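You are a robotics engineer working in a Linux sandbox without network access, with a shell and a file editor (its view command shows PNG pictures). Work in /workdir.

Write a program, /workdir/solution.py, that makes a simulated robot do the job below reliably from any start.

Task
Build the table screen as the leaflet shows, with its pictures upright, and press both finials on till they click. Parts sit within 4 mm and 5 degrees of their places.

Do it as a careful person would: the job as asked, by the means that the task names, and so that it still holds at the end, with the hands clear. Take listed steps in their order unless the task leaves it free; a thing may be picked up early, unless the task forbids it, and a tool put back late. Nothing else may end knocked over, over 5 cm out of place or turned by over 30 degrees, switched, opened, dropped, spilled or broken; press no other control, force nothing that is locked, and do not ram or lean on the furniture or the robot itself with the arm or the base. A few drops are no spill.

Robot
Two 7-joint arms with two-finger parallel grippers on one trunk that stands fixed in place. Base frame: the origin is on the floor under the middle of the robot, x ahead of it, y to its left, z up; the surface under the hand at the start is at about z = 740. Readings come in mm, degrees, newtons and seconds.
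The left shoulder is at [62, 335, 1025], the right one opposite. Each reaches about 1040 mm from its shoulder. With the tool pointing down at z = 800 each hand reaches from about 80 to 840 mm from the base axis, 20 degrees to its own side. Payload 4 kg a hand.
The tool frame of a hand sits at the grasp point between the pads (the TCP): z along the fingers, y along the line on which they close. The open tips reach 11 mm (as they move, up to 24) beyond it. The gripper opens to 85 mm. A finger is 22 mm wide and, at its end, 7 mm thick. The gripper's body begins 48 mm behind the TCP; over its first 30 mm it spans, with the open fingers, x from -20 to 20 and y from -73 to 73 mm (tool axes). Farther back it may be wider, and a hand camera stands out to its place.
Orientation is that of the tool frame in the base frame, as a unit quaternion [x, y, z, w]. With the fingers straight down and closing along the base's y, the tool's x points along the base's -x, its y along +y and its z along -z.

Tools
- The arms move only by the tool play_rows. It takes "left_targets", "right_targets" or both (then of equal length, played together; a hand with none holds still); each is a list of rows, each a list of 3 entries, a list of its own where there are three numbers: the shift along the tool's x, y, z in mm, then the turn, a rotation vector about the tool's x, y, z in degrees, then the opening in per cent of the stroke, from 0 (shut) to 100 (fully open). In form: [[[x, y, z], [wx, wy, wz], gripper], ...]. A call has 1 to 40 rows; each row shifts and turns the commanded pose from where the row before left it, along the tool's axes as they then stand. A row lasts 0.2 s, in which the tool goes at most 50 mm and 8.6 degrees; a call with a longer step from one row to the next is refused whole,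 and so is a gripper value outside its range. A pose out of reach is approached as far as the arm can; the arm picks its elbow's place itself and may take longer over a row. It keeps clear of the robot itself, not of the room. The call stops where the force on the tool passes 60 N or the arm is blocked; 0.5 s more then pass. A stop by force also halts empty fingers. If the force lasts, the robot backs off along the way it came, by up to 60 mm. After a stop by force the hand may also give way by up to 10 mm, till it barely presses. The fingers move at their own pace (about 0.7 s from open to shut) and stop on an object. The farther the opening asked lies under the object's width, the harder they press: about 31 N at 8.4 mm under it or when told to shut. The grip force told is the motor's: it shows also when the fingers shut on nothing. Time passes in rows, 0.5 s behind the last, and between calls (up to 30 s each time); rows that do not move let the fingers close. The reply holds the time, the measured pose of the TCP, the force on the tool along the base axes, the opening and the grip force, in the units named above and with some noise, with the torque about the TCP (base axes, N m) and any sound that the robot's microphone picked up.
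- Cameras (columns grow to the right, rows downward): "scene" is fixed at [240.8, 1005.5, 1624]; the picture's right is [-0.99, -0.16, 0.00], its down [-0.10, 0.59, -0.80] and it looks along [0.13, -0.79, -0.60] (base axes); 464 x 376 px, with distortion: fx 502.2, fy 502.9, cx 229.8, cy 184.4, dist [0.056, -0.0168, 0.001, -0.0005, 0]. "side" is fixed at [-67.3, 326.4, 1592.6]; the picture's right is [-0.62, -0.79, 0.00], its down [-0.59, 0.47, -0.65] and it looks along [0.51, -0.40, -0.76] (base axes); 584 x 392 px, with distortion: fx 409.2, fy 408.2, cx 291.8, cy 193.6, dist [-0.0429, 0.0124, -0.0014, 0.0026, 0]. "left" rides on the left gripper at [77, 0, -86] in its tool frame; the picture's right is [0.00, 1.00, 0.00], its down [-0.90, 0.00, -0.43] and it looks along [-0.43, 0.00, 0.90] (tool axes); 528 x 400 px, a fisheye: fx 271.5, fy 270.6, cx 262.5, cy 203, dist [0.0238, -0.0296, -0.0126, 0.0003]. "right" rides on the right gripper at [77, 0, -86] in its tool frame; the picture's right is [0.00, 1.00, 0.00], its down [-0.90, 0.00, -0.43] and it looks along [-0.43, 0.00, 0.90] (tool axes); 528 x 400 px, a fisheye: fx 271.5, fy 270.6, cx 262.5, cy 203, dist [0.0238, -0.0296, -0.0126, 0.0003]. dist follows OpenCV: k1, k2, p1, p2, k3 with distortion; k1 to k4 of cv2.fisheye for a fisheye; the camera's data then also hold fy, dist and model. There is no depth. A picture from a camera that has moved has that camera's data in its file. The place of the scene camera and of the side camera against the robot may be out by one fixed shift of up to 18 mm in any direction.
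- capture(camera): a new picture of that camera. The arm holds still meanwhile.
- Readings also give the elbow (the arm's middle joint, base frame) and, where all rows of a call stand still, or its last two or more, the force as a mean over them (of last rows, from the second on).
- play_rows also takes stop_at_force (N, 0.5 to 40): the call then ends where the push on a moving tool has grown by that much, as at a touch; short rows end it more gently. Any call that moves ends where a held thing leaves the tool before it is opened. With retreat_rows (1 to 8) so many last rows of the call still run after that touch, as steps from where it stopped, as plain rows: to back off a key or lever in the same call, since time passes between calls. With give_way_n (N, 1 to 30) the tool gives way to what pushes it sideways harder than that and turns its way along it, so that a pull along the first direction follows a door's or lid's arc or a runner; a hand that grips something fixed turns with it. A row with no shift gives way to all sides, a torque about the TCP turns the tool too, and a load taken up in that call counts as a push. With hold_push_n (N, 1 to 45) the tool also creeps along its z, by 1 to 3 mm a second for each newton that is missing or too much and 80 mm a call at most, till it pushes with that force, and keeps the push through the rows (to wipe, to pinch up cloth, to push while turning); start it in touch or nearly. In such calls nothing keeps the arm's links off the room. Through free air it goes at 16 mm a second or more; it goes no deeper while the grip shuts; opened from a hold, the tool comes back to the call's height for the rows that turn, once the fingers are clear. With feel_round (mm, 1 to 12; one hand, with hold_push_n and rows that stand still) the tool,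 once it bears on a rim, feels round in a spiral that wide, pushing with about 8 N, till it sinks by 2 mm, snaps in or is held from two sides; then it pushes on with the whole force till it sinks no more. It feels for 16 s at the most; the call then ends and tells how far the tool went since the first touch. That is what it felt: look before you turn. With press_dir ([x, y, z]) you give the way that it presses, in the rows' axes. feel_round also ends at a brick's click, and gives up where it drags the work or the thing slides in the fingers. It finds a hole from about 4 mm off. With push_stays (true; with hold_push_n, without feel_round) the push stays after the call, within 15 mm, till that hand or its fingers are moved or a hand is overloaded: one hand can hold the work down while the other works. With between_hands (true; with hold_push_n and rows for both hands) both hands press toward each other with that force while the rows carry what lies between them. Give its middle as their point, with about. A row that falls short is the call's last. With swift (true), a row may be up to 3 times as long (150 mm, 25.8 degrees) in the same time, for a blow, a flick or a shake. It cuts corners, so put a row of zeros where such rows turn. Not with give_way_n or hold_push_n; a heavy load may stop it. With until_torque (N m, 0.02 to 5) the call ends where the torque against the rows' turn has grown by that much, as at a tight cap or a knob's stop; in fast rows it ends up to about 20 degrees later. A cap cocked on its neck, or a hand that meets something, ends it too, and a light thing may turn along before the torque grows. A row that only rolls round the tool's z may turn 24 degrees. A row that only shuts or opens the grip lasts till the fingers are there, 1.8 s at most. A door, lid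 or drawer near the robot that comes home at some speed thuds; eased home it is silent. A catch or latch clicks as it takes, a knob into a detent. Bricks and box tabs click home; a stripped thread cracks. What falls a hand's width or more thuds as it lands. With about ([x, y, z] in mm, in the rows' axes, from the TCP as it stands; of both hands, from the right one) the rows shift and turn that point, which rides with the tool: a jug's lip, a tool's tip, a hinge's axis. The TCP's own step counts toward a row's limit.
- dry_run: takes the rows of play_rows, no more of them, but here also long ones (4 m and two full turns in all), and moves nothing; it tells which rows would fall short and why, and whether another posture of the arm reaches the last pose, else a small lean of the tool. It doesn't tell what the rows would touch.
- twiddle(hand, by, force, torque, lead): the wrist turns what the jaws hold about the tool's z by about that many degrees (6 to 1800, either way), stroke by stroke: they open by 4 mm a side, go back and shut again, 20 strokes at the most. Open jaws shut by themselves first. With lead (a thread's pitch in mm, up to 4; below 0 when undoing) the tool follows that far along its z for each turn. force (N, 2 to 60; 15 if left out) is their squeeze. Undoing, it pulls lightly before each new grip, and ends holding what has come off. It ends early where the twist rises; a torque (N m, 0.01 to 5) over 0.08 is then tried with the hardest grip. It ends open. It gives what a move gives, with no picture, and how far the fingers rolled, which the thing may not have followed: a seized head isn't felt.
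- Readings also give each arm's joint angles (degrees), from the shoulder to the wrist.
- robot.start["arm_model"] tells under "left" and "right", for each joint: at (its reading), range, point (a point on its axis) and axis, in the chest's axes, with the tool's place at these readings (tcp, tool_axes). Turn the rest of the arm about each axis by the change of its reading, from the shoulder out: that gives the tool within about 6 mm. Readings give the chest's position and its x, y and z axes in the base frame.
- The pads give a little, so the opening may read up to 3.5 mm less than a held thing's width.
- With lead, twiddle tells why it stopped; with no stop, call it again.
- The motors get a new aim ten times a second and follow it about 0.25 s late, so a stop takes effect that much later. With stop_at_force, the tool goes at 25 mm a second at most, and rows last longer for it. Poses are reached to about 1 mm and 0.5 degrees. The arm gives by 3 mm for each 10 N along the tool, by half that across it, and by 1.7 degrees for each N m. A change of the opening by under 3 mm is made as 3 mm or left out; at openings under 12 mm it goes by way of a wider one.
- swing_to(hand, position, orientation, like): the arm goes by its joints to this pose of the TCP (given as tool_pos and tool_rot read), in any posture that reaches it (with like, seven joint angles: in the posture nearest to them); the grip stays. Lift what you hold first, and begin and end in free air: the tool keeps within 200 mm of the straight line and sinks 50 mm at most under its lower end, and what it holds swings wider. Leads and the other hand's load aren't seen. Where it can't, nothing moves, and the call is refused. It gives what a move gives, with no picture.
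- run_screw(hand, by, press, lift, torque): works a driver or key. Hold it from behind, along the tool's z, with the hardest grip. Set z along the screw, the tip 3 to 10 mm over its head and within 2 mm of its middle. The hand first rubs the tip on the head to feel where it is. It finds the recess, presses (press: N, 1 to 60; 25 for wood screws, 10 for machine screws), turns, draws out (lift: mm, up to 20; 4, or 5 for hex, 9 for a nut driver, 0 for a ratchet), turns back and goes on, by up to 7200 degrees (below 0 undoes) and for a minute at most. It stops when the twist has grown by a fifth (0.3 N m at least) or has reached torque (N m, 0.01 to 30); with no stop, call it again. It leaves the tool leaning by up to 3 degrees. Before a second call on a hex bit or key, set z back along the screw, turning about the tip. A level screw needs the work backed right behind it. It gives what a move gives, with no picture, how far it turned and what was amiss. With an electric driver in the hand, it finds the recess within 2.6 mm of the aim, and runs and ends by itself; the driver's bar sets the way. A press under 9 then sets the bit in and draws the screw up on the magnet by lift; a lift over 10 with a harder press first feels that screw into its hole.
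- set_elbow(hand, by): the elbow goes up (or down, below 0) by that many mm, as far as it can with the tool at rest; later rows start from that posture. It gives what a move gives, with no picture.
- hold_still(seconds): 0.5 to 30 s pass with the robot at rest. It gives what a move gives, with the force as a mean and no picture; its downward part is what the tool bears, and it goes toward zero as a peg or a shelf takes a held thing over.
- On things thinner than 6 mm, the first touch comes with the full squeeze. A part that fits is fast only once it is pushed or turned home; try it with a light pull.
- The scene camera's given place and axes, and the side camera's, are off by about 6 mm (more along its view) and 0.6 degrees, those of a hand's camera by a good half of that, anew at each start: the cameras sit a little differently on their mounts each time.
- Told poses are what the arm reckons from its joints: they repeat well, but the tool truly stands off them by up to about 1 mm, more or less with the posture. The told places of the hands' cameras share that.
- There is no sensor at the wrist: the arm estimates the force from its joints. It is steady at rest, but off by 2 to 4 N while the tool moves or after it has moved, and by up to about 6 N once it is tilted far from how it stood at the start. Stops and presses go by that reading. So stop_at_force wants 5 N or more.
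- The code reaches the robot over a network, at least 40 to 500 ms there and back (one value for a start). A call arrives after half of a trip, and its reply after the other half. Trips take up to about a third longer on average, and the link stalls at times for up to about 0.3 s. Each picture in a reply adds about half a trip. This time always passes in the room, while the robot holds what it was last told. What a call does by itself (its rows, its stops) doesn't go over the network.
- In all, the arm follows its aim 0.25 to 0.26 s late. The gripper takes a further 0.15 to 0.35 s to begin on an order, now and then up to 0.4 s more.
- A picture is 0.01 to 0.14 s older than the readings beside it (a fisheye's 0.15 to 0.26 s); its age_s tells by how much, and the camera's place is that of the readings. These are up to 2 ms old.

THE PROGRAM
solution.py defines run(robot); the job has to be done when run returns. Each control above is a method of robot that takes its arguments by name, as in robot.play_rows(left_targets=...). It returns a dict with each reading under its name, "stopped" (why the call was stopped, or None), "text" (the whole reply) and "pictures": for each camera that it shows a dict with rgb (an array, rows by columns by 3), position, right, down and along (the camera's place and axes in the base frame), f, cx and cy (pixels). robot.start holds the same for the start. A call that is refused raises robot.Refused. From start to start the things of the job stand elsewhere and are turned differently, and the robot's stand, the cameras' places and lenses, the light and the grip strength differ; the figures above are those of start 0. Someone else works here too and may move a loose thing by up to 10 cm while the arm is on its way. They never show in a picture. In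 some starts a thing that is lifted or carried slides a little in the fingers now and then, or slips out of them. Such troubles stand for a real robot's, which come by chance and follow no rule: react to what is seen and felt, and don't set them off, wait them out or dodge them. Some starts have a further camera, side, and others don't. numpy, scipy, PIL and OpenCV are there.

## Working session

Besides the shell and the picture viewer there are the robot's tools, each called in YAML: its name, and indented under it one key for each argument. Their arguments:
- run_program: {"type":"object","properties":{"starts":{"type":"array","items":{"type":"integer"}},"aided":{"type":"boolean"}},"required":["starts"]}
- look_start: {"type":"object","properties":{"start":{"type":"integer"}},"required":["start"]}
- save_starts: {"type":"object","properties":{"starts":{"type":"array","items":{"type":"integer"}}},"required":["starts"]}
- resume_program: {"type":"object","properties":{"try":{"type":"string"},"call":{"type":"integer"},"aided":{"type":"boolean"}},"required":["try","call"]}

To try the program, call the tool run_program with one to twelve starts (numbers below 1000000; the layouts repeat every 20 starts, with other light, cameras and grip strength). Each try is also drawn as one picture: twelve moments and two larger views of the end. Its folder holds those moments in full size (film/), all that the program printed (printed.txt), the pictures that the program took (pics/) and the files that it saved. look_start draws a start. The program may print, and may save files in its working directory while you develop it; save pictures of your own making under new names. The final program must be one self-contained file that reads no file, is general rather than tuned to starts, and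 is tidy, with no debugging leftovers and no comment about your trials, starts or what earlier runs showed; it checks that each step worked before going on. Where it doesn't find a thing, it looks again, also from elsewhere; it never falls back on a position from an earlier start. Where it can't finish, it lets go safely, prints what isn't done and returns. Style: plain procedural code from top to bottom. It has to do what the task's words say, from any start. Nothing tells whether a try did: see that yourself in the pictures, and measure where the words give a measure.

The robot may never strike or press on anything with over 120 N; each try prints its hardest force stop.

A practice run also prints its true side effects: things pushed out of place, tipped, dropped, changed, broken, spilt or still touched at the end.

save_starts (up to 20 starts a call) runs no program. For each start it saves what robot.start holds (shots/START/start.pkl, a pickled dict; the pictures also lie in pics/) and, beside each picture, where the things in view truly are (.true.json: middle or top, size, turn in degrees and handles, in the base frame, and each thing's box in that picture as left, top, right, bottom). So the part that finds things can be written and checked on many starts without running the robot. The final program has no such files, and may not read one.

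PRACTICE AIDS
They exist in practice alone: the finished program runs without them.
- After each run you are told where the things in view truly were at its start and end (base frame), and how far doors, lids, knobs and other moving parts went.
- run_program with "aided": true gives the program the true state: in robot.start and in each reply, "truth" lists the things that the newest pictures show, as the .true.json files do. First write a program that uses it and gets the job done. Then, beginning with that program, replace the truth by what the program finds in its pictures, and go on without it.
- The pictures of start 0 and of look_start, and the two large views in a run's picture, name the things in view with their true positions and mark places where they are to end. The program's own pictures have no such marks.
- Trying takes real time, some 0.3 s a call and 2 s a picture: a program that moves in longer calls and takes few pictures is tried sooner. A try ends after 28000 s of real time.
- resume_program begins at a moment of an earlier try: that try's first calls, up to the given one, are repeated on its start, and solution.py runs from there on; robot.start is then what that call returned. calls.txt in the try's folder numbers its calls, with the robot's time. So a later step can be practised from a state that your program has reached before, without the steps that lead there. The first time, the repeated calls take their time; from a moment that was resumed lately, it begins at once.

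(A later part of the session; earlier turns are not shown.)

```bash
cd /workdir; export OMP_NUM_THREADS=1; cat > /tmp/t.py <<'E'
import sys; sys.path.insert(0,'tools')
from dbg import *
m=module()
S=pickle.load(open('/tmp/swings.pkl','rb'))
for r in S:
    if not any('leant' in l for l in r.get('text',[])) or r['i']==374: continue
    R=Run(m,r['run']); sn=[x for x in R.S if x[1]<r['i']][-1]; R.restore(sn); h=r['hand']; wall=m.of_kind('wall')[0]
    T=m.forward(h,r['b'])[0]; T0=m.forward(h,r['a'])[0]
    print(r['run'],'wall',wall['pose'][1,3],'from',T0[:3,3],'to',T[:3,3])
    print(' extrapolated',[(round(f,1),*np.round(m.gap(m.forward(h,r['a']+f*(r['c']-r['a']))[0],T)).astype(int).tolist()) for f in np.arange(1,3.6,.25).tolist()])
    print(' at stop: wall',[round(m.distance_between(wall,l,200)) for l in m.limbs(h,r['c'])])
    oth=m.limbs(m.OTHER[h],r['other'])+[m.hand_at(m.forward(m.OTHER[h],r['other'])[0],r['wo'])]
    for j in np.linspace(r['a'],r['b'],7):
        P=m.forward(h,j)[0]; H=m.hand_at(P,r['w']); L=m.limbs(h,j)
        print(' ',np.round(j),np.round(P[:3,3]),'wall',[round(m.distance_between(wall,l,200)) for l in L+[H]],'own',[round(m.distance_between(l,H,200)) for l in L],'other',round(min(m.distance_between(a,b,200) for a in oth for b in L+[H])))
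E
python3 /tmp/t.py | cut -c1-260; python3 tools/calls.py runs/029_start168 584 587 230; python3 tools/calls.py runs/033_start193 377 385 200
```

```text
027_start144 wall -600.0 from [ 872.29 -372.   1239.74] to [ 430. -480. 1240.]
 extrapolated [(1.0, 217, 68), (1.2, 169, 56), (1.5, 154, 53), (1.8, 190, 63), (2.0, 258, 83), (2.2, 331, 108), (2.5, 396, 137), (2.8, 443, 167), (3.0, 469, 161), (3.2, 472, 129), (3.5, 453, 96)]
 at stop: wall [90, 7]
  [  3.  35.  -7.  56.  54.  38. -51.] [ 872. -372. 1240.] wall [197, 200, 184] own [127, -42] other 200
  [ -1.  32.  -6.  56.  45.  50. -26.] [ 810. -457. 1233.] wall [181, 200, 103] own [134, -47] other 200
  [-5. 28. -5. 55. 36. 63. -0.] [ 734. -512. 1222.] wall [166, 186, 49] own [157, -48] other 200
  [-10.  25.  -4.  55.  27.  75.  25.] [ 654. -537. 1214.] wall [156, 154, 25] own [183, -45] other 200
  [-14.  22.  -2.  54.  18.  87.  51.] [ 575. -535. 1212.] wall [149, 120, 25] own [163, -41] other 200
  [-18.  18.  -1.  54.   9. 100.  77.] [ 500. -514. 1220.] wall [148, 92, 49] own [171, -38] other 200
  [-22.  15.   0.  53.   0. 112. 102.] [ 430. -480. 1240.] wall [148, 68, 64] own [154, -49] other 200
029_start168 wall -488.0 from [ 407.12 -126.03  865.96] to [568.44  51.04 925.33]
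 extrapolated [(1.0, 1, 0), (1.2, 50, 22), (1.5, 98, 45), (1.8, 145, 67), (2.0, 193, 89), (2.2, 244, 111), (2.5, 298, 133), (2.8, 354, 153), (3.0, 410, 173), (3.2, 465, 169), (3.5, 517, 154)]
 at stop: wall [68, 102]
  [ -6.  40. -57. 108.  40.  56. 165.] [ 407. -126.  866.] wall [42, 86, 200] own [142, -39] other 150
  [ -5.  40. -54. 108.  43.  46. 149.] [445. -93. 859.] wall [46, 89, 200] own [119, -49] other 157
  [ -4.  40. -50. 108.  46.  36. 133.] [480. -61. 860.] wall [50, 91, 200] own [110, -40] other 154
  [ -3.  40. -47. 108.  49.  25. 118.] [512. -30. 868.] wall [55, 94, 200] own [115, -28] other 152
  [ -3.  40. -44. 108.  53.  15. 102.] [537.  -1. 883.] wall [59, 97, 200] own [123, -19] other 136
  [ -2.  40. -41. 108.  56.   4.  87.] [557.  26. 902.] wall [64, 99, 200] own [131, -9] other 134
  [ -1.  40. -38. 108.  59.  -6.  71.] [568.  51. 925.] wall [69, 102, 200] own [144, -9] other 115
033_start193 wall -592.0 from [ 403.54  -20.39 1021.41] to [407.1    6.7  921.17]
 extrapolated [(1.0, 297, 136), (1.2, 297, 114), (1.5, 263, 88), (1.8, 201, 62), (2.0, 152, 39), (2.2, 201, 37), (2.5, 326, 60), (2.8, 464, 90), (3.0, 587, 123), (3.2, 678, 155), (3.5, 725, 175)]
 at stop: wall [3, 31]
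  [ 13.  10.  -1. 132.  88. -44. 133.] [ 404.  -20. 1021.] wall [193, 200, 200] own [73, -46] other 70
  [ 13.  20.  -1. 133.  84. -55. 115.] [380.   7. 994.] wall [199, 200, 200] own [82, -46] other 67
  [ 12.  30.  -1. 134.  80. -65.  97.] [366.  26. 978.] wall [199, 200, 200] own [86, -43] other 66
  [ 12.  40.  -0. 135.  77. -76.  79.] [363.  36. 968.] wall [200, 200, 200] own [90, -42] other 44
  [ 11.  50.  -0. 136.  73. -87.  61.] [371.  37. 958.] wall [200, 200, 200] own [90, -47] other 50
  [ 11.  60.  -0. 137.  69. -97.  43.] [388.  27. 944.] wall [200, 200, 200] own [85, -38] other 59
  [  10.   70.    0.  138.   66. -108.   25.] [407.   7. 921.] wall [200, 200, 200] own [86, -46] other 103
584 play_ r 1075.0 2r [  0.6   0.  -35. ] [0. 0. 0.] g0  -> [ 407.5 -126.4  866.5] F [ 0.5 -0.6 -3.1] w 17.7 31.8 q [ -6  40 -57 108  40  56 165] 
585 swing_to ('refused', 'it found no way there; nothing moved')
586 swing r 1081.0 [ -0.7  40.3 -37.6 107.5  58.7  -6.5  71.1] -> [568.7  50.2 925.7] F [-0.5 -1.1 -2.9] w 17.7 32.0 q [ -1  40 -38 107  61  -6  69] ['the right upper arm leant on something, up to 18 N']
587 swing_to ('refused', 'it found no way there; nothing moved')
377 play_ l 779.4 8r [   0.    0. -210.] [0. 0. 0.] g0  -> [ 533.2  370.7 1113.8] F [ 0.9  1.8 -3.8] w 5.6 32.5 q [ -3  22   4  66  -1  92 -65] 
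378 swing l 784.0 [31.3 18.4  0.  71.6  0.  90.   8.2] -> [ 441.9   96.6 1114.5] F [-0.5  2.6 -2.1] w 5.6 32.1 q [31 18  0 72  0 90  8] 
379 play_ l 785.3 2r [ 0.   0.  43.7] [0. 0. 0.] g0  -> [ 441.6   97.2 1070.2] F [-0.9  0.9 -0.7] w 5.6 32.5 q [31 19  0 79  0 82  8] 
380 swing r 790.4 [  10.3   69.8    0.   137.7   65.6 -108.2   25.2] -> [ 369.   -75.4 1203. ] F [ 1.  -0.9 -1.9] w 85.2 0.1 q [ 71 -28  50 141  74 -32  94] ['the right upper arm leant on something, up to 27 N', 'stops so far: 1', 'stopped (right hand): the arm was blocked (upper arm on something outside); the commanded pose is now the measured one']
381 play_ l 791.9 2r [  0.   0. -35.] [0. 0. 0.] g0  -> [ 441.5   96.7 1105.9] F [-0.6  1.3 -4.4] w 5.6 32.3 q [31 18  0 73  0 88  8] ['stops so far: 1']
382 swing l 801.6 [  48.    18.9   25.    73.9   -7.8   88.9 -164.6] -> [ 442.7   97.2 1105.2] F [-1.3  2.4 -2.7] w 5.6 32.1 q [  48   19   25   74   -8   89 -164] ['stops so far: 1']
383 play_ l 802.9 2r [ 0.  0. 35.] [0. 0. 0.] g0  -> [ 442.    97.1 1070.8] F [-1.7  0.9 -0.9] w 5.6 32.9 q [  48   19   25   80   -8   83 -164] ['stops so far: 1']
384 swing r 808.0 [ 22.   16.3  25.  102.3 109.4 -84.6  17.5] -> [ 443.4  -35.4 1146.1] F [-1.1 -1.9  0.5] w 85.2 0.0 q [ 21  16  24 102 110 -84  18] ['stops so far: 1']
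385 play_ r 809.8 5r [ -21.6 -123.4   62.4] [0. 0. 0.] g100  -> [ 443.1  -35.1 1005.7] F [ 1.3 -2.2 -1. ] w 85.2 0.1 q [ 17  30  20 114 102 -78  42] ['stops so far: 1']
```

```bash
cd /workdir; export OMP_NUM_THREADS=1; cat > /tmp/t.py <<'E'
import sys; sys.path.insert(0,'tools')
from dbg import *
import collections
m=module()
S=[r for r in pickle.load(open('/tmp/swings.pkl','rb')) if int(r['run'][:3])>=22]
G=collections.defaultdict(list)
for r in S: G[r['run']].append(r)
for run,rs in G.items():
    L=pickle.load(open(f'runs/{run}/log.pkl','rb')); m.set_up_arms(L[0][2])
    res=[r['dt']-abs(r['a']-r['b']).max()/20 for r in rs if 'dt' in r]; base=np.percentile(res,30) if res else 0
    for r in rs:
        h=r['hand']
        if 'dt' in r: r['extra']=r['dt']-abs(r['a']-r['b']).max()/20-base
        J=np.linspace(r['a'],r['b'],15); F=[m.forward(h,j) for j in J]; P=np.array([f[0][:3,3] for f in F])
        st=np.linspace(P[0],P[-1],40); r['stray']=np.linalg.norm(P[:,None]-st,axis=2).min(1).max(); r['sink']=st[:,2].min()-P[:,2].min()
        r['lag']=np.linalg.norm(P-np.linspace(P[0],P[-1],15),axis=1).max(); r['rise']=P[:,2].max()-st[:,2].max()
        def segs(f):
            T,p,_=f; return [np.linspace(p[1],p[3],8),np.linspace(p[3],p[5],8),np.linspace(m.wrist_at(T),T[:3,3],10),m.carry(T,np.array([[77,0,-86.],[55,0,-157]]))]
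        O=np.vstack(segs(m.forward(m.OTHER[h],r['other'])))
        d=np.array([np.linalg.norm(np.vstack(segs(f))[:,None]-O,axis=2).min() for f in F]); r['d']=d; 
        r['own']=min(np.linalg.norm(np.vstack(segs(f)[2:])[:,None]-np.vstack([segs(f)[0],np.linspace(f[1][1],f[1][1]-[0,0,300],8)]),axis=2).min() for f in F)
        r['base']=base
pickle.dump(S,open('/tmp/swings2.pkl','wb'))
ok=[r for r in S if 'dt' in r and not r['stopped'] and r['prevname']=='play_rows']
print(len(S),len(ok),np.round(np.percentile([r['extra'] for r in ok],[1,10,50,80,90,95,99]),2))
ref=[r for r in S if 'refused' in r]
for name,f in (('stray',lambda r:r['stray']),('sink',lambda r:r['sink']),('lag',lambda r:r['lag']),('rise',lambda r:r['rise']),('other',lambda r:r['d'].min()),('own',lambda r:r['own'])):
    print(name,'ok',np.round(np.percentile([f(r) for r in ok if r['extra']<.3],[0,1,10,50,90,99,100])),'refused',np.round(np.percentile([f(r) for r in ref],[0,10,30,50,70,90,100])))
print(len(ref)); seen=set()
for r in ref:
    key=(r['run'],)
    if key not in seen and len(seen)<25: seen.add(key); print(r['run'][4:],r['i'],r['hand'][0],np.round(r['a']).astype(int),np.round(r['b']).astype(int),*[round(v) for v in (r['stray'],r['sink'],r['lag'],r['d'].min(),r['own'])])
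E
time python3 /tmp/t.py | cut -c1-200
```

```text
6963 3379 [-0.43 -0.21  0.03  0.15  0.24  0.41  2.01]
stray ok [  0.   1.   5.  28.  68. 145. 148.] refused [  2.   8.  24.  46.  71.  99. 141.]
sink ok [ 0.  0.  0.  0.  5. 22. 30.] refused [ 0.  0.  0.  0.  0.  3. 27.]
lag ok [  0.   1.   6.  31.  76. 150. 233.] refused [ 12.  18.  33.  56.  83. 144. 212.]
rise ok [  0.   0.   0.   0.   1.  17. 138.] refused [ 0.  0.  0.  0.  9. 47. 67.]
other ok [ 73. 101. 133. 363. 599. 671. 671.] refused [ 83. 150. 278. 410. 558. 574. 653.]
own ok [139. 204. 253. 307. 314. 314. 315.] refused [207. 280. 308. 309. 310. 314. 314.]
89
start45 642 r [ 18  42  34  92 -55  91 -18] [  4  44   0  89 -71 109 136] 28 0 28 457 269
start65 635 r [ 16  48  35  76 -60  94 -24] [  4  56   0  70 -83  99 126] 33 0 33 83 303
start69 562 r [  0  34   1  67  -1  79 -19] [ 13  46 -37  55 -61 -12 -86] 88 0 143 237 314
start73 343 r [ -4  25   0 113 113 -76  37] [  10   69    0  136   66 -107   23] 51 0 51 122 220
start77 401 r [  2   3   0 110 -48  51   8] [ 48  24   0  67   0  90 126] 11 11 29 157 296
start78 436 r [ 18  54  -1  24   2 101 131] [ 10  47  -1  67 -35 101  52] 27 7 28 486 291
start82 460 r [ 19  36  -2  63  49  12 -37] [ 13  32   0 100  92 -92 -48] 99 5 114 313 309
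start85 753 l [ 32  37  87  90 142 -96 -15] [ 34  29  37  80  78  -6 -40] 91 6 110 590 271
start87 332 l [  0  32   1  74 -48  78 -79] [ 39  18   0  79   0  83 114] 26 19 41 157 314
start88 253 l [-21  12   2  84   0  85 103] [ -52   41    0  135  -61   66 -104] 25 0 63 130 207
start92 288 l [  13   32    0   77  -42   89 -155] [41 17  0 82  0 81 79] 21 19 29 378 304
start96 277 l [  9  31  -6 116 -68  43  42] [ 34  35   0  85   0  60 132] 25 17 48 101 282
start144 289 r [  27   28    2   89   67   23 -103] [ 17  26   0 101 119 -33 -90] 54 0 67 442 308
start147 391 l [ 24  27   3  82  58  27 -57] [ 19  15   0 110 121 -32 -93] 65 0 90 441 295
start150 517 l [  -1    0  -20  112 -154  -52   32] [ 34  16   2  87 -80  15  45] 141 0 142 317 290
start162 471 r [14 21  1 94 35  7 60] [ 14  27   0 118  79 -82 -35] 89 1 98 150 279
start168 585 r [ -6  40 -57 108  40  56 165] [  1  44 -25 107  82 -66 -27] 141 7 145 115 299
start172 442 r [  28   59   28   30  113 -103 -172] [ 34  44  13  40  57  -1 -31] 132 0 147 151 307
start193 546 r [33 21  0 99 47 21 16] [ 36  17   0 120  79 -38 -50] 50 0 58 310 272
real	0m42.328s
user	0m41.090s
sys	0m0.521s
```

```bash
cd /workdir; export OMP_NUM_THREADS=1; cat > /tmp/t.py <<'E'
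import sys; sys.path.insert(0,'tools')
from dbg import *
S=pickle.load(open('/tmp/swings2.pkl','rb'))
ims=[]
for (i,j) in ((6,5),(4,5),(4,3)):
    im=Image.new('RGB',(560,420),'white'); d=ImageDraw.Draw(im); xy=lambda q:(280+1.5*q[i],210-1.45*q[j])
    for col,sel in (((150,190,150),lambda r:'dt' in r and r['extra']<.35),((255,0,0),lambda r:'refused' in r),((0,0,255),lambda r:'dt' in r and r['prevname']=='play_rows' and r['extra']>.6 or any('leant' in l for l in r.get('text',[])))):
        for r in S:
            if sel(r):
                d.line([xy(r['a']),xy(r['b'])],fill=col)
                if col[0]!=150: x,y=xy(r['b']); d.ellipse([x-2,y-2,x+2,y+2],fill=col)
    d.line([280,0,280,420],fill='black'); d.line([0,210,560,210],fill='black'); d.text((3,3),f'x=j{i+1} y=j{j+1}',fill='black'); ims.append(im)
pack(ims,width=1700)
n=0
for r in S:
    if 'dt' in r and r['prevname']=='play_rows' and r['extra']>.7 and not r['stopped']:
        n+=1
        if n%3==0 and n<70: print(r['run'][4:],r['i'],r['hand'][0],np.round(r['a']).astype(int),np.round(r['b']).astype(int),round(r['extra'],1),*[round(v) for v in (r['stray'],r['sink'],r['lag'],r['d'].min(),r['own'])])
print(n)
E
python3 /tmp/t.py | cut -c1-200
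```

```text
start44 492 r [ 10  48  -3  75   3  57 158] [21 49  0 75  0 56 60] 20.8 2 0 2 239 314
start47 345 l [ 15  32 -13 109  11  40 156] [-22  12   0  83   0  85 102] 2.7 58 0 59 288 296
start52 260 l [-10  22   2  76  -1  82  12] [ -22   39    0  124  -60   72 -116] 1.0 34 0 59 190 245
start52 656 l [-11  22   1  77   0  81  12] [-22  12   0  83   0  85 102] 0.8 4 0 4 670 314
start61 469 l [ 46  22  -2  82  -1  84 -14] [-22  12   0  83   0  85 102] 1.9 77 0 77 266 314
start64 481 r [  22   48    2   74   -2   58 -119] [ 22  49   0  73   0  58 -67] 1.5 0 0 0 271 314
start69 350 r [ 90 -24  51 133  16  13  78] [ 87  21  25 131  59  56 122] 1.0 55 13 66 158 232
start70 1076 r [  52   17  -27  124   97   74 -138] [ 55  19 -25 126  54  32 -96] 1.1 40 0 41 142 254
start74 480 r [ 22  62  71  83 121 -77 -36] [ 23  65  75  84 117 -79  55] 1.2 0 0 0 261 314
start82 277 l [-11  22   0  76   0  81  11] [-22  12   0  83   0  85 102] 6.3 4 0 5 601 314
start82 696 r [-16  43   0  76   0  60  95] [   0   46   25   79  -21   60 -151] 1.0 5 0 7 670 314
start84 361 r [-10  22   1  76   0  82  12] [  1  55   0  80 -68  93  52] 3.3 36 4 52 150 314
start85 190 l [  3  23 -50 134 114  33  55] [  3  19 -25 136  96   3  96] 0.7 6 0 19 125 217
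start91 188 l [-11  22   0  76   0  82  12] [ -23   41    0  133  -87   64 -107] 4.9 27 0 86 111 234
start96 750 r [ -3  61   1  21  -7 105 -42] [-12  37   0  93 -72  88 132] 0.7 41 4 46 554 304
start141 204 l [ 11  58   1  82 -34  96  77] [  -9   40    0  121  -68   70 -119] 2.1 19 0 19 168 271
start141 1397 l [ 17  29   1  90 -28  58 -92] [-22  12   0  83   0  85 102] 2.1 49 0 49 123 314
start142 805 r [-12  19   0  81   0  80  37] [ -7  55   0  30 -33  76 -69] 1.0 15 0 23 670 314
start143 261 r [   9   26    1  120   -1   33 -106] [ 10  35   0  99 -58  55 118] 1.6 25 0 32 453 272
start144 312 l [  10   65    0   42  -43   93 -154] [18 31  0 92  0 56 -7] 0.8 15 14 18 127 301
start144 722 r [-10  22   2  76  -1  82  12] [  1  55   0  79 -68  93  51] 2.7 36 5 52 147 314
start146 549 r [-15  27   1 118   3  37  36] [ -17   27    0  120    0   33 -137] 0.8 0 0 0 457 274
start147 613 r [-10  22   1  76   0  82  12] [ -17   27    0  117  -62   77 -136] 2.2 39 17 57 143 259
97
```

View /workdir/v/a.png

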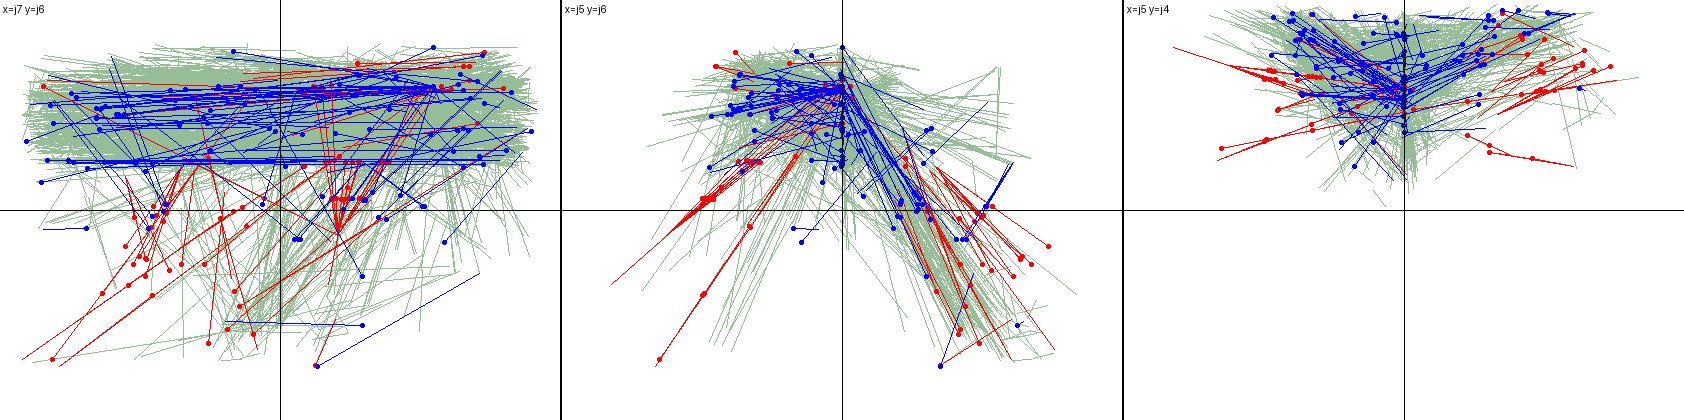

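```bash
cd /workdir; export OMP_NUM_THREADS=1; cat > /tmp/t.py <<'E'
import sys; sys.path.insert(0,'tools')
from dbg import *
import collections
m=module()
S=pickle.load(open('/tmp/swings2.pkl','rb'))
G=collections.defaultdict(list)
for r in S: G[r['run']].append(r)
def stray(P):
    st=np.linspace(P[0],P[-1],40); return np.linalg.norm(P[:,None]-st,axis=2).min(1).max()
def sink(z): return min(z[0],z[-1])-z.min()
for run,rs in G.items():
    L=pickle.load(open(f'runs/{run}/log.pkl','rb')); m.set_up_arms(L[0][2])
    for r in rs:
        h=r['hand']; F=[m.forward(h,j) for j in np.linspace(r['a'],r['b'],13)]; T=np.array([f[0] for f in F])
        tilt=np.degrees(np.arccos(np.clip(-T[:,2,2],-1,1))); W=T[:,:3,3]-310*T[:,:3,2]
        sl=[T[0]]+m.line(T[0],T[-1],12)
        r['f']=dict(tiltx=tilt.max()-max(tilt[0],tilt[-1]),tiltmax=tilt.max(),slerp=max(m.gap(a,b)[1] for a,b in zip(sl,T)),zdev=max(np.degrees(np.arccos(min(1,a[:3,2]@b[:3,2]))) for a,b in zip(sl,T)),
            wstray=stray(W),wsink=sink(W[:,2]),camsink=sink(np.array([m.carry(t,np.array([90,0,-95.]))[2] for t in T])),dist=m.gap(T[0],T[-1])[0],ang=m.gap(T[0],T[-1])[1],z=T[:,2,3].min(),xmin=T[:,0,3].min(),wx=W[:,0].min(),
            goalerr=np.linalg.norm(T[-1][:3,3]-r['pos']))
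pickle.dump(S,open('/tmp/swings3.pkl','wb'))
ok=[r for r in S if 'dt' in r and r['extra']<.3]
K=list(S[0]['f']); print(K)
for p in (0,50,90,99,100): print(p,[round(np.percentile([r['f'][k] for r in ok],p)) for k in K])
seen=set()
for r in S:
    if 'refused' in r and r['run'] not in seen or any('leant' in l for l in r.get('text',[])):
        seen.add(r['run']); j=rs=None
        nxt=[x for x in G[r['run']] if x['i']>r['i']][:3]
        print(r['run'][4:],r['i'],'R' if 'refused' in r else 'L',[round(r['f'][k]) for k in K],'then',['R' if 'refused' in x else round(x['extra'],1) for x in nxt])
E
time python3 /tmp/t.py | cut -c1-200
```

```text
['tiltx', 'tiltmax', 'slerp', 'zdev', 'wstray', 'wsink', 'camsink', 'dist', 'ang', 'z', 'xmin', 'wx', 'goalerr']
0 [0, 0, 0, 0, 0, 0, 0, 1, 0, 792, 131, 67, 0]
50 [0, 4, 2, 1, 29, 0, 0, 309, 80, 1030, 445, 445, 1]
90 [6, 64, 179, 10, 61, 30, 20, 438, 178, 1060, 520, 520, 2]
99 [6, 90, 180, 29, 133, 31, 38, 634, 180, 1115, 640, 628, 2]
100 [19, 100, 180, 97, 192, 34, 131, 716, 180, 1347, 872, 747, 3]
start45 642 R [0, 90, 19, 19, 8, 0, 0, 228, 170, 926, 427, 565, 1] then [np.float64(0.1), np.float64(-0.1), np.float64(0.2)]
start65 635 R [0, 90, 20, 20, 4, 0, 0, 210, 160, 939, 564, 630, 1] then [np.float64(0.4), np.float64(-0.0), np.float64(-0.0)]
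start69 562 R [0, 86, 27, 17, 23, 3, 0, 576, 137, 1000, 601, 582, 2] then [np.float64(0.9), 'R', np.float64(0.4)]
start73 343 R [2, 98, 9, 9, 43, 0, 0, 143, 91, 923, 398, 316, 2] then [np.float64(0.5), np.float64(0.0), np.float64(2.0)]
start77 401 R [0, 44, 176, 34, 50, 0, 0, 187, 171, 1088, 384, 372, 3] then [np.float64(0.2), np.float64(0.0), np.float64(0.4)]
start78 436 R [0, 49, 8, 8, 17, 0, 0, 229, 101, 971, 461, 647, 1] then [np.float64(0.3), np.float64(0.1), np.float64(0.3)]
start82 460 R [0, 90, 14, 8, 14, 0, 0, 483, 94, 1168, 415, 502, 2] then [np.float64(1.2), np.float64(-0.0), np.float64(0.2)]
start85 753 R [0, 77, 22, 9, 35, 6, 18, 492, 90, 1035, 450, 464, 1] then [np.float64(0.9), 'R', np.float64(0.4)]
start87 332 R [0, 46, 180, 22, 34, 0, 0, 201, 121, 1061, 402, 402, 1] then [np.float64(0.2), np.float64(-0.1), np.float64(-0.0)]
start88 253 R [0, 64, 172, 27, 79, 0, 46, 278, 89, 891, 361, 246, 1] then [np.float64(5.8), np.float64(-0.1), np.float64(0.1)]
start92 288 R [0, 45, 179, 16, 19, 0, 46, 70, 99, 1049, 386, 386, 1] then [np.float64(0.1), np.float64(-0.1), np.float64(-0.0)]
start96 277 R [0, 44, 10, 9, 19, 0, 0, 54, 167, 885, 416, 433, 1] then [np.float64(0.9), np.float64(0.3), np.float64(-0.0)]
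start144 289 R [3, 60, 6, 5, 3, 0, 0, 219, 78, 997, 585, 476, 1] then ['R', 'R', np.float64(0.7)]
start144 373 L [0, 66, 33, 32, 30, 0, 40, 455, 112, 1211, 430, 430, 2] then [np.float64(0.3), np.float64(0.0), np.float64(0.1)]
start144 374 L [7, 52, 20, 17, 83, 0, 0, 588, 45, 887, 594, 485, 2] then [np.float64(0.0), np.float64(0.1), np.float64(0.2)]
start147 391 R [5, 65, 13, 12, 4, 0, 0, 325, 60, 1029, 514, 405, 1] then ['R', 'R', np.float64(0.8)]
start150 517 R [1, 76, 8, 7, 17, 0, 0, 503, 119, 1052, 457, 331, 1] then [np.float64(0.3), 'R', 'R']
start162 471 R [0, 90, 24, 22, 10, 0, 0, 432, 106, 1130, 415, 420, 1] then [np.float64(1.0), np.float64(-0.0), np.float64(0.1)]
start168 585 R [0, 90, 56, 56, 7, 0, 37, 326, 153, 859, 407, 411, 1] then [np.float64(0.5), 'R', np.float64(0.7)]
start168 586 L [0, 50, 13, 13, 3, 0, 37, 247, 94, 859, 407, 411, 1] then ['R', np.float64(0.7), np.float64(-0.0)]
start172 442 R [3, 100, 43, 42, 4, 0, 0, 459, 120, 1036, 579, 585, 1] then ['R', np.float64(0.8), np.float64(0.1)]
start193 380 L [0, 96, 3, 3, 41, 0, 26, 104, 180, 921, 363, 305, 2] then [np.float64(0.0), np.float64(0.2), np.float64(2.2)]
real	0m31.250s
user	0m30.297s
sys	0m0.458s
```

```bash
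cd /workdir; cat > /tmp/exp2.py <<'E'

def run(robot):
    set_up_arms(robot.start)
    state = {"t": 0}
    def raw(hand, j):
        T = forward(hand, np.array(j, float))[0]; q = Rotation.from_matrix(T[:3, :3]).as_quat().tolist()
        a = arms[hand]["joints"]
        try: o = robot.swing_to(hand=hand, position=T[:3, 3].tolist(), like=[float(v) for v in j], orientation=q)
        except robot.Refused as e:
            state["t"] = robot.hold_still(seconds=0.5)["time_s"]; return "R"
        take_readings(o); dt = o["time_s"] - state["t"]; state["t"] = o["time_s"]
        off = abs(arms[hand]["joints"] - j).max()
        return f"{dt - abs(a - j).max() / 20:.1f}" + (f"(off {off:.0f})" if off > 6 else "") + ("STOP" if o["stopped"] else "")
    def goto(hand, j, depth=0):
        j = np.array(j, float)
        if abs(arms[hand]["joints"] - j).max() < 2.5: return
        if raw(hand, j) == "R" and depth < 4:
            goto(hand, arms[hand]["joints"] * 0.6 + j * 0.4, depth + 1); goto(hand, j, depth + 1)
    goto("right", [-10, 9, 0, 87, 0, 84, 90])
    cases = [([18,42,34,92,-55,91,-18],[4,44,0,89,-71,109,136]), ([13,32,0,77,-42,89,-155],[41,17,0,82,0,81,79]),
             ([18,54,-1,24,2,101,131],[10,47,-1,67,-35,101,52]), ([33,21,0,99,47,21,16],[36,17,0,120,79,-38,-50]),
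             ([14,21,1,94,35,7,60],[14,27,0,118,79,-82,-35]), ([13,10,-1,132,88,-44,133],[10,70,0,138,66,-108,25]),
             ([3,35,-7,56,54,38,-51],[-22,15,0,53,0,112,102]), ([-6,40,-57,108,40,56,165],[-1,40,-38,108,59,-6,71])]
    for a, b in cases:
        a, b = np.array(a, float), np.array(b, float)
        d = 45 - (a[0] + b[0]) / 2; a[0] += d; b[0] += d
        goto("left", a); out = []
        for f in (1, 1, 0.9, 0.75, 0.6, 0.45):
            r = raw("left", a + f * (b - a)); 
            if r != "R":
                r += "/" + raw("left", a); goto("left", a)
            out.append(f"{f}:{r}")
        print(a.astype(int), b.astype(int), *out)
E
cat src/[a-z]_*.py /tmp/exp2.py > solution.py; python3 -m py_compile solution.py; python3 - <<'E'
import pickle,numpy as np
L=pickle.load(open('/workdir/runs/033_start193/log.pkl','rb')); M=L[0][2]['arm_model']
print(M['left']['range']); print(np.round(M['left']['axis'][0]),np.round(M['right']['axis'][0]))
E
```

```text
[[-175.0, 175.0], [-126.0, 126.0], [-175.0, 175.0], [2.0, 145.0], [-175.0, 175.0], [-117.0, 117.0], [-175.0, 175.0]]
[ 0.  0. -1.] [0. 0. 1.]
```

run_program:
  starts: [193]
  aided: true

```text
start 193: the program ran to its end; ended at 677 s after 212 calls; force stops 0; side effects: none; picture: runs/034_start193/film.png
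truly, at the start (base frame, mm): screen base middle [442.0, 96.0, 756.0], turned -39.0 degrees; carved brace middle [433.0, -177.0, 789.0], turned -94.0 degrees; carved brace middle [429.0, -239.0, 789.0], turned -94.0 degrees; carved brace middle [424.0, -301.0, 789.0], turned -94.0 degrees; carved brace middle [420.0, -363.0, 789.0], turned -94.0 degrees; grooved post middle [518.0, -226.0, 851.0], turned 176.0 degrees; grooved post middle [511.0, -326.0, 851.0], turned 176.0 degrees; narrow panel middle [467.0, 394.0, 769.0], turned -109.0 degrees; middle rail middle [511.0, 484.0, 756.0], turned 163.0 degrees; plum blossom panel middle [533.0, 371.0, 801.0], turned -109.0 degrees; top rail middle [314.0, 456.0, 764.0], turned -123.0 degrees; brass finial middle [317.0, -175.0, 749.0], turned -116.0 degrees; brass finial middle [521.0, -185.0, 758.0], turned 109.0 degrees; post board middle [445.0, -271.0, 755.0], turned -94.0 degrees; screen leaflet middle [778.0, 90.0, 873.0], turned -83.0 degrees; panel board middle [444.0, 402.0, 751.0], turned -109.0 degrees
truly, at the end (base frame, mm): screen base middle [442.0, 96.0, 756.0], turned -39.0 degrees; carved brace middle [433.0, -177.0, 789.0], turned -94.0 degrees; carved brace middle [429.0, -239.0, 789.0], turned -94.0 degrees; carved brace middle [424.0, -301.0, 789.0], turned -94.0 degrees; carved brace middle [420.0, -363.0, 789.0], turned -94.0 degrees; grooved post middle [518.0, -226.0, 851.0], turned 176.0 degrees; grooved post middle [511.0, -326.0, 851.0], turned 176.0 degrees; narrow panel middle [467.0, 394.0, 769.0], turned -109.0 degrees; middle rail middle [511.0, 484.0, 756.0], turned 163.0 degrees; plum blossom panel middle [533.0, 371.0, 801.0], turned -109.0 degrees; top rail middle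 [314.0, 456.0, 764.0], turned -123.0 degrees; brass finial middle [317.0, -175.0, 749.0], turned -116.0 degrees; brass finial middle [521.0, -185.0, 758.0], turned 109.0 degrees; post board middle [445.0, -271.0, 755.0], turned -94.0 degrees
[ 52  42  34  92 -55  91 -18] [ 38  44   0  89 -71 109 136] 1:1.1/1.0 1:1.0/1.0 0.9:1.1/1.1 0.75:1.0/1.0 0.6:1.0/1.1 0.45:1.0/1.0
[  31   32    0   77  -42   89 -155] [59 17  0 82  0 81 79] 1:1.0/1.1 1:1.0/1.0 0.9:1.1/1.1 0.75:1.0/1.0 0.6:1.0/1.0 0.45:1.1/1.1
[ 49  54  -1  24   2 101 131] [ 41  47  -1  67 -35 101  52] 1:1.1/1.0 1:1.1/1.1 0.9:1.2/1.0 0.75:1.0/1.0 0.6:1.2/1.0 0.45:0.9/1.2
[43 21  0 99 47 21 16] [ 46  17   0 120  79 -38 -50] 1:0.9/1.0 1:1.0/1.0 0.9:1.1/1.0 0.75:1.0/1.0 0.6:1.1/1.1 0.45:0.9/0.9
[45 21  1 94 35  7 60] [ 45  27   0 118  79 -82 -35] 1:1.2/1.0 1:1.1/1.0 0.9:1.1/1.0 0.75:1.0/1.0 0.6:0.9/1.0 0.45:0.9/1.0
[ 46  10  -1 132  88 -44 133] [  43   70    0  138   66 -108   25] 1:0.8/1.1 1:0.9/1.0 0.9:1.0/1.0 0.75:1.1/1.1 0.6:0.9/1.1 0.45:1.0/1.2
[ 57  35  -7  56  54  38 -51] [ 32  15   0  53   0 112 102] 1:1.1/R 1:1.0/R 0.9:0.9/R 0.75:1.0/R 0.6:1.1/R 0.45:1.0/R
[ 42  40 -57 108  40  56 165] [ 47  40 -38 108  59  -6  71] 1:R 1:R 0.9:R 0.75:R 0.6:1.0/1.1 0.45:1.0/1.1
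```

```bash
cd /workdir; cp /tmp/solution_031.py solution.py; export OMP_NUM_THREADS=1; cat > /tmp/t.py <<'E'
import sys; sys.path.insert(0,'tools')
from dbg import *
S=pickle.load(open('/tmp/swings3.pkl','rb'))
seen=set(); C=[]
for r in S:
    if 'refused' in r and r['run'] not in seen or any('leant' in l for l in r.get('text',[])) and r['i']!=374:
        seen.add(r['run']); print(r['run'],r['i'],r['hand'][0],round(r['w']),round(r['wo']),np.round(r['other']).astype(int),np.round(r['pos']).astype(int),r['prevname'],np.round(r['d'][::2]).astype(int))
        C.append((r['run'][9:],r['hand'],*[np.round(r[k],1).tolist() for k in ('a','b','other')],r['w'],r['wo']))
pickle.dump(C,open('/tmp/cases.pkl','wb'))
E
python3 /tmp/t.py | cut -c1-200
```

```text
023_start45 642 r 18 85 [-11  22   0  76   0  82  11] [ 427  -28 1111] swing_to [588 558 530 506 485 470 462 457]
024_start65 635 r 18 85 [  3  45   1  80 -51  97  55] [ 584   11 1077] swing_to [251 222 195 168 138 111  90  83]
024_start69 562 r 18 85 [ 58  14  -2 106  52  40  96] [ 849  106 1274] play_rows [332 292 283 296 293 273 254 237]
024_start73 343 r 85 6 [31 19 -1 79  0 82  7] [416   8 921] play_rows [177 153 136 125 122 128 145 174]
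024_start77 401 r 22 24 [  24   62   23   41  -62   98 -158] [ 384   30 1099] play_rows [206 184 175 174 164 157 167 159]
024_start78 436 r 18 34 [-22  12   1  83   0  85 102] [461 -76 978] play_rows [527 513 501 492 487 486 488 493]
025_start82 460 r 20 85 [-24  12  -2  83   0  85 102] [ 417   73 1172] swing_to [572 565 528 474 402 341 313 331]
025_start85 753 l 17 18 [-23  12  -1  83   0  85 102] [ 840  210 1251] play_rows [590 590 590 590 591 592 593 594]
025_start87 332 l 20 32 [  0  36   0  77 -48  73 107] [ 402   51 1080] play_rows [228 206 199 190 157 182 240 257]
025_start88 253 l 85 10 [50 52 -2 57  2 71 55] [360 309 891] play_rows [248 230 197 169 150 138 131 130]
025_start92 288 l 20 32 [-23  12   0  83   0  85 102] [ 385   44 1067] play_rows [443 445 449 455 455 403 378 394]
025_start96 277 l 10 57 [  4  27   4 115 -60  57 132] [486  41 902] play_rows [126 119 119 107 101 108 122 136]
027_start144 289 r 45 85 [-11  22   1  76   0  82  12] [586 -17 997] swing_to [545 541 526 502 479 461 447 442]
027_start144 373 r 45 22 [-23  12  -1  83   0  85 102] [ 432 -481 1240] play_rows [670 670 670 670 670 670 670 670]
027_start147 391 l 45 85 [-11  22   1  76   0  82  12] [ 514   20 1028] swing_to [561 566 546 516 486 459 446 443]
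027_start150 517 l 6 85 [-10  22   2  76  -1  82  12] [ 623 -114 1276] play_rows [612 605 595 582 540 467 391 317]
029_start162 471 r 18 85 [-15  22  -2 128 -51  81  74] [ 415   71 1146] swing_to [443 418 383 344 307 258 188 150]
029_start168 585 r 18 85 [-19  26  -2 120 -48  85  72] [ 469  116 1076] play_rows [308 296 258 212 183 163 141 115]
029_start168 586 r 18 85 [-19  26  -2 120 -48  85  72] [569  50 925] swing_to [308 301 296 285 260 237 217 203]
029_start172 442 r 22 24 [ -13   30   -2  108  -65   47 -149] [ 862  106 1399] play_rows [158 160 214 290 370 431 460 464]
033_start193 380 r 85 6 [31 19  0 79  0 82  8] [408   5 921] play_rows [133 133 137 141 144 147 157 178]
```

```bash
cd /workdir; export OMP_NUM_THREADS=1; cat > /tmp/t.py <<'E'
import sys; sys.path.insert(0,'tools')
from dbg import *
import collections
m=module()
S=pickle.load(open('/tmp/swings3.pkl','rb'))
G=collections.defaultdict(list)
for r in S: G[r['run']].append(r)
ang=lambda a,b: np.degrees(np.arccos(np.clip(a@b,-1,1)))
for run,rs in G.items():
    L=pickle.load(open(f'runs/{run}/log.pkl','rb')); m.set_up_arms(L[0][2])
    for r in rs:
        h=r['hand']; prev=[e[2] for e in L[:r['i']] if isinstance(e[2],dict) and h+'_grip_force' in e[2]][-1]
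        r['held']=prev[h+'_grip_force']>10
        if not r['held']: continue
        T=np.array([m.forward(h,j)[0] for j in np.linspace(r['a'],r['b'],21)]); g=T[:,2,:3]
        ends=ang(g[0],g[-1]); arc=m.unit(np.linspace(g[0],g[-1],40))
        r['g']=dict(ends=ends,from0=ang(g,g[0]).max(),over=ang(g,g[0]).max()-ends,over1=ang(g,g[-1]).max()-ends,offarc=ang(g,arc.T).min(1).max(),near=np.minimum(ang(g,g[0]),ang(g,g[-1])).max())
pickle.dump(S,open('/tmp/swings3.pkl','wb'))
H=[r for r in S if r['held']]; ok=[r for r in H if 'dt' in r and r['extra']<.3]; K=list(H[0]['g']); print(len(H),len(ok),K)
for p in (50,90,99,100): print(p,[round(np.percentile([r['g'][k] for r in ok],p)) for k in K])
seen=set()
for r in H:
    if 'refused' in r and r['run'] not in seen or any('leant' in l for l in r.get('text',[])):
        seen.add(r['run']); print(r['run'][4:],r['i'],'R' if 'refused' in r else 'L',[round(r['g'][k]) for k in K])
print('accepted, most off the arc')
for r in sorted([r for r in H if 'dt' in r],key=lambda r:-r['g']['offarc'])[:14]: print(r['run'][4:],r['i'],round(r['extra'],1),r['prevname'][0],[round(r['g'][k]) for k in K])
E
python3 /tmp/t.py | cut -c1-200
```

```text
1096 884 ['ends', 'from0', 'over', 'over1', 'offarc', 'near']
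50 [0, 1, 0, 0, 0, 1]
90 [48, 48, 4, 4, 8, 25]
99 [81, 81, 11, 11, 21, 41]
100 [103, 103, 22, 22, 47, 58]
start45 642 R [134, 134, 0, 0, 54, 76]
start65 635 R [129, 129, 0, 0, 46, 73]
start69 562 R [85, 85, 0, 3, 51, 62]
start73 507 R [68, 68, 0, 0, 7, 35]
start77 401 R [44, 47, 4, 0, 23, 31]
start78 436 R [49, 49, 0, 0, 16, 28]
start82 460 R [20, 20, 0, 0, 9, 11]
start85 753 R [73, 73, 0, 0, 29, 43]
start87 332 R [46, 58, 12, 0, 28, 34]
start92 288 R [45, 60, 15, 0, 30, 34]
start96 277 R [44, 48, 3, 0, 25, 32]
start144 289 R [21, 21, 0, 0, 9, 13]
start144 373 L [66, 72, 5, 0, 33, 43]
start144 374 L [14, 22, 8, 0, 8, 8]
start147 391 R [19, 19, 0, 4, 5, 9]
start150 517 R [58, 58, 0, 0, 23, 35]
start162 471 R [97, 97, 0, 0, 11, 47]
start168 585 R [89, 89, 0, 19, 54, 62]
start168 586 L [50, 50, 0, 0, 18, 30]
start172 442 R [119, 119, 0, 0, 20, 59]
start193 546 R [60, 60, 0, 0, 9, 31]
accepted, most off the arc
start167 643 0.1 p [86, 86, 0, 4, 47, 58]
start96 750 0.7 p [84, 84, 0, 7, 44, 56]
start140 324 3.3 p [45, 60, 14, 0, 35, 39]
start45 526 0.5 p [45, 45, 0, 21, 34, 37]
start144 373 -3.2 p [66, 72, 5, 0, 33, 43]
start91 459 -0.1 p [45, 60, 14, 0, 30, 35]
start144 101 0.9 p [48, 48, 0, 11, 29, 36]
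start146 736 0.0 s [51, 58, 8, 0, 29, 36]
start91 440 0.1 p [45, 45, 0, 11, 28, 34]
start144 522 0.6 p [45, 45, 0, 11, 27, 32]
start145 432 0.7 p [45, 45, 0, 9, 27, 33]
start47 497 0.3 p [45, 45, 0, 9, 26, 32]
start143 261 1.6 p [45, 45, 0, 10, 26, 31]
start92 268 1.9 p [48, 48, 0, 1, 26, 34]
```

```bash
cd /workdir; cat > /tmp/exp3.py <<'E'

def run(robot):
    set_up_arms(robot.start)
    views = [make_view(robot.start["pictures"][hand], hand, where(hand), arms[hand]["width"]) for hand in HANDS]
    for view in views:
        learn_table_looks(view)
    scene[:] = [thing("table", shift(z=TABLE)), thing("mast", shift(z=TABLE)), find_wall(views[1])]
    survey(robot)
    item = of_kind("brace")[0]
    hand, grasp = pick_up(robot, item, lambda: choose_grasp(item, SEATS[0][1]))
    park(robot, "left"); park(robot, "right")
    state = {"t": robot.hold_still(seconds=0.5)["time_s"]}
    def raw(j):
        T = forward(hand, np.array(j, float))[0]; q = Rotation.from_matrix(T[:3, :3]).as_quat().tolist()
        a = arms[hand]["joints"]
        try: o = robot.swing_to(hand=hand, position=T[:3, 3].tolist(), like=[float(v) for v in j], orientation=q)
        except robot.Refused as e:
            state["t"] = robot.hold_still(seconds=0.5)["time_s"]; return "R"
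        take_readings(o); dt = o["time_s"] - state["t"]; state["t"] = o["time_s"]
        off = abs(arms[hand]["joints"] - j).max()
        return f"{dt - abs(a - j).max() / 20:.1f}" + (f"(off {off:.0f})" if off > 6 else "") + ("STOP" if o["stopped"] else "")
    def steps(j, size):
        a = arms[hand]["joints"]; n = int(abs(a - j).max() / size) + 1
        return [raw(a + (j - a) * (k + 1) / n) for k in range(n)]
    cases = [([18,42,34,92,-55,91,-18],[4,44,0,89,-71,109,136]), ([18,54,-1,24,2,101,131],[10,47,-1,67,-35,101,52]),
             ([27,28,2,89,67,23,-103],[17,26,0,101,119,-33,-90]), ([33,21,0,99,47,21,16],[36,17,0,120,79,-38,-50]),
             ([14,21,1,94,35,7,60],[14,27,0,118,79,-82,-35]), ([23,35,-7,56,54,38,-51],[-2,15,0,53,0,112,102]),
             ([14,30,-57,108,40,56,165],[19,30,-38,108,59,-6,71]), ([2,3,0,110,-48,51,8],[48,24,0,67,0,90,126])]
    for a, b in cases:
        a, b = np.array(a, float), np.array(b, float)
        print("to a", *steps(a, 30)); out = []
        for f in (1, 0.75, 0.5, 0.3):
            r = raw(a + f * (b - a))
            if r != "R":
                r += "/" + raw(a)
                if abs(arms[hand]["joints"] - a).max() > 5: steps(a, 25)
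            out.append(f"{f}:{r}")
        print(a.astype(int), b.astype(int), *out, "| steps", *steps(b, 20), "w", arms[hand]["width"])
E
cat src/[a-z]_*.py /tmp/exp3.py > solution.py; python3 -m py_compile solution.py
```

```text
(no output)
```

run_program:
  starts: [181]
  aided: true

```text
start 181: the program ran to its end; ended at 487 s after 182 calls; force stops 0; side effects: sc brace0 is still touched; picture: runs/035_start181/film.png
truly, at the start (base frame, mm): screen base middle [329.0, 21.0, 756.0], turned -33.0 degrees; carved brace middle [406.0, -197.0, 789.0], turned -94.0 degrees; carved brace middle [402.0, -259.0, 789.0], turned -94.0 degrees; carved brace middle [398.0, -320.0, 789.0], turned -94.0 degrees; carved brace middle [393.0, -382.0, 789.0], turned -94.0 degrees; grooved post middle [492.0, -246.0, 851.0], turned 176.0 degrees; grooved post middle [485.0, -346.0, 851.0], turned 176.0 degrees; narrow panel middle [457.0, 366.0, 769.0], turned -96.0 degrees; middle rail middle [397.0, 373.0, 756.0], turned -96.0 degrees; plum blossom panel middle [526.0, 359.0, 801.0], turned -96.0 degrees; top rail middle [320.0, 291.0, 767.0], turned -85.0 degrees; brass finial middle [350.0, -190.0, 758.0], turned -109.0 degrees; brass finial middle [569.0, -290.0, 749.0], turned -156.0 degrees; post board middle [418.0, -291.0, 755.0], turned -94.0 degrees; panel board middle [432.0, 369.0, 751.0], turned -96.0 degrees; screen leaflet middle [775.0, 25.0, 873.0], turned -95.0 degrees
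truly, at the end (base frame, mm): screen base middle [329.0, 21.0, 756.0], turned -33.0 degrees; carved brace middle [370.0, 29.0, 1070.0], turned 84.0 degrees; carved brace middle [402.0, -259.0, 789.0], turned -94.0 degrees; carved brace middle [398.0, -320.0, 789.0], turned -94.0 degrees; carved brace middle [393.0, -382.0, 789.0], turned -94.0 degrees; grooved post middle [492.0, -246.0, 851.0], turned 176.0 degrees; grooved post middle [485.0, -346.0, 851.0], turned 176.0 degrees; narrow panel middle [457.0, 366.0, 769.0], turned -96.0 degrees; middle rail middle [397.0, 373.0, 756.0], turned -96.0 degrees; plum blossom panel middle [526.0, 359.0, 801.0], turned -96.0 degrees; top rail middle [320.0, 291.0, 767.0], turned -85.0 degrees; brass finial middle [350.0, -194.0, 758.0], turned -93.0 degrees; brass finial middle [569.0, -290.0, 749.0], turned -156.0 degrees; panel board middle [432.0, 369.0, 751.0], turned -96.0 degrees
to a 1.1 1.0 1.0 1.1
[ 18  42  34  92 -55  91 -18] [  4  44   0  89 -71 109 136] 1:R 0.75:1.0/1.0 0.5:1.0/0.9 0.3:1.0/1.0 | steps 0.9 1.0 0.9 0.9 0.9 1.0 0.9 1.0 w 9.9
to a 1.0 1.0 1.0
[ 18  54  -1  24   2 101 131] [ 10  47  -1  67 -35 101  52] 1:R 0.75:1.2/1.2 0.5:1.0/1.0 0.3:1.0/0.9 | steps 1.0 0.9 1.1 1.0 w 9.9
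to a 0.9 1.0 0.9 0.9 0.9 1.1
[  27   28    2   89   67   23 -103] [ 17  26   0 101 119 -33 -90] 1:R 0.75:R 0.5:R 0.3:1.1/1.0 | steps 0.9 1.1 0.9 w 9.9
to a 1.0 1.0 0.9 1.0
[33 21  0 99 47 21 16] [ 36  17   0 120  79 -38 -50] 1:R 0.75:R 0.5:0.9/1.0 0.3:0.9/1.0 | steps 1.0 0.6 0.8 0.9 w 9.9
to a 1.0 1.1 0.9 1.1
[14 21  1 94 35  7 60] [ 14  27   0 118  79 -82 -35] 1:R 0.75:R 0.5:1.9/1.8 0.3:1.0/0.9 | steps 1.4 0.9 1.0 1.0 1.1 w 9.9
to a 0.9 1.0 1.0 1.0 1.1
[ 23  35  -7  56  54  38 -51] [ -2  15   0  53   0 112 102] 1:0.9/1.1 0.75:1.0/1.0 0.5:1.0/1.0 0.3:1.0/1.1 | steps 0.9 1.0 1.0 0.9 0.9 0.9 0.9 1.0 w 9.9
to a 0.9 0.9 1.1
[ 14  30 -57 108  40  56 165] [ 19  30 -38 108  59  -6  71] 1:1.6/1.5 0.75:1.0/1.2 0.5:1.0/0.9 0.3:1.0/1.1 | steps 1.0 1.0 1.0 0.9 0.9 w 9.9
to a 1.0 0.8 0.9 0.9
[  2   3   0 110 -48  51   8] [ 48  24   0  67   0  90 126] 1:R 0.75:1.5/1.5 0.5:1.1/1.2 0.3:1.0/1.1 | steps 1.0 0.9 1.0 0.8 1.0 1.2 w 9.9
```

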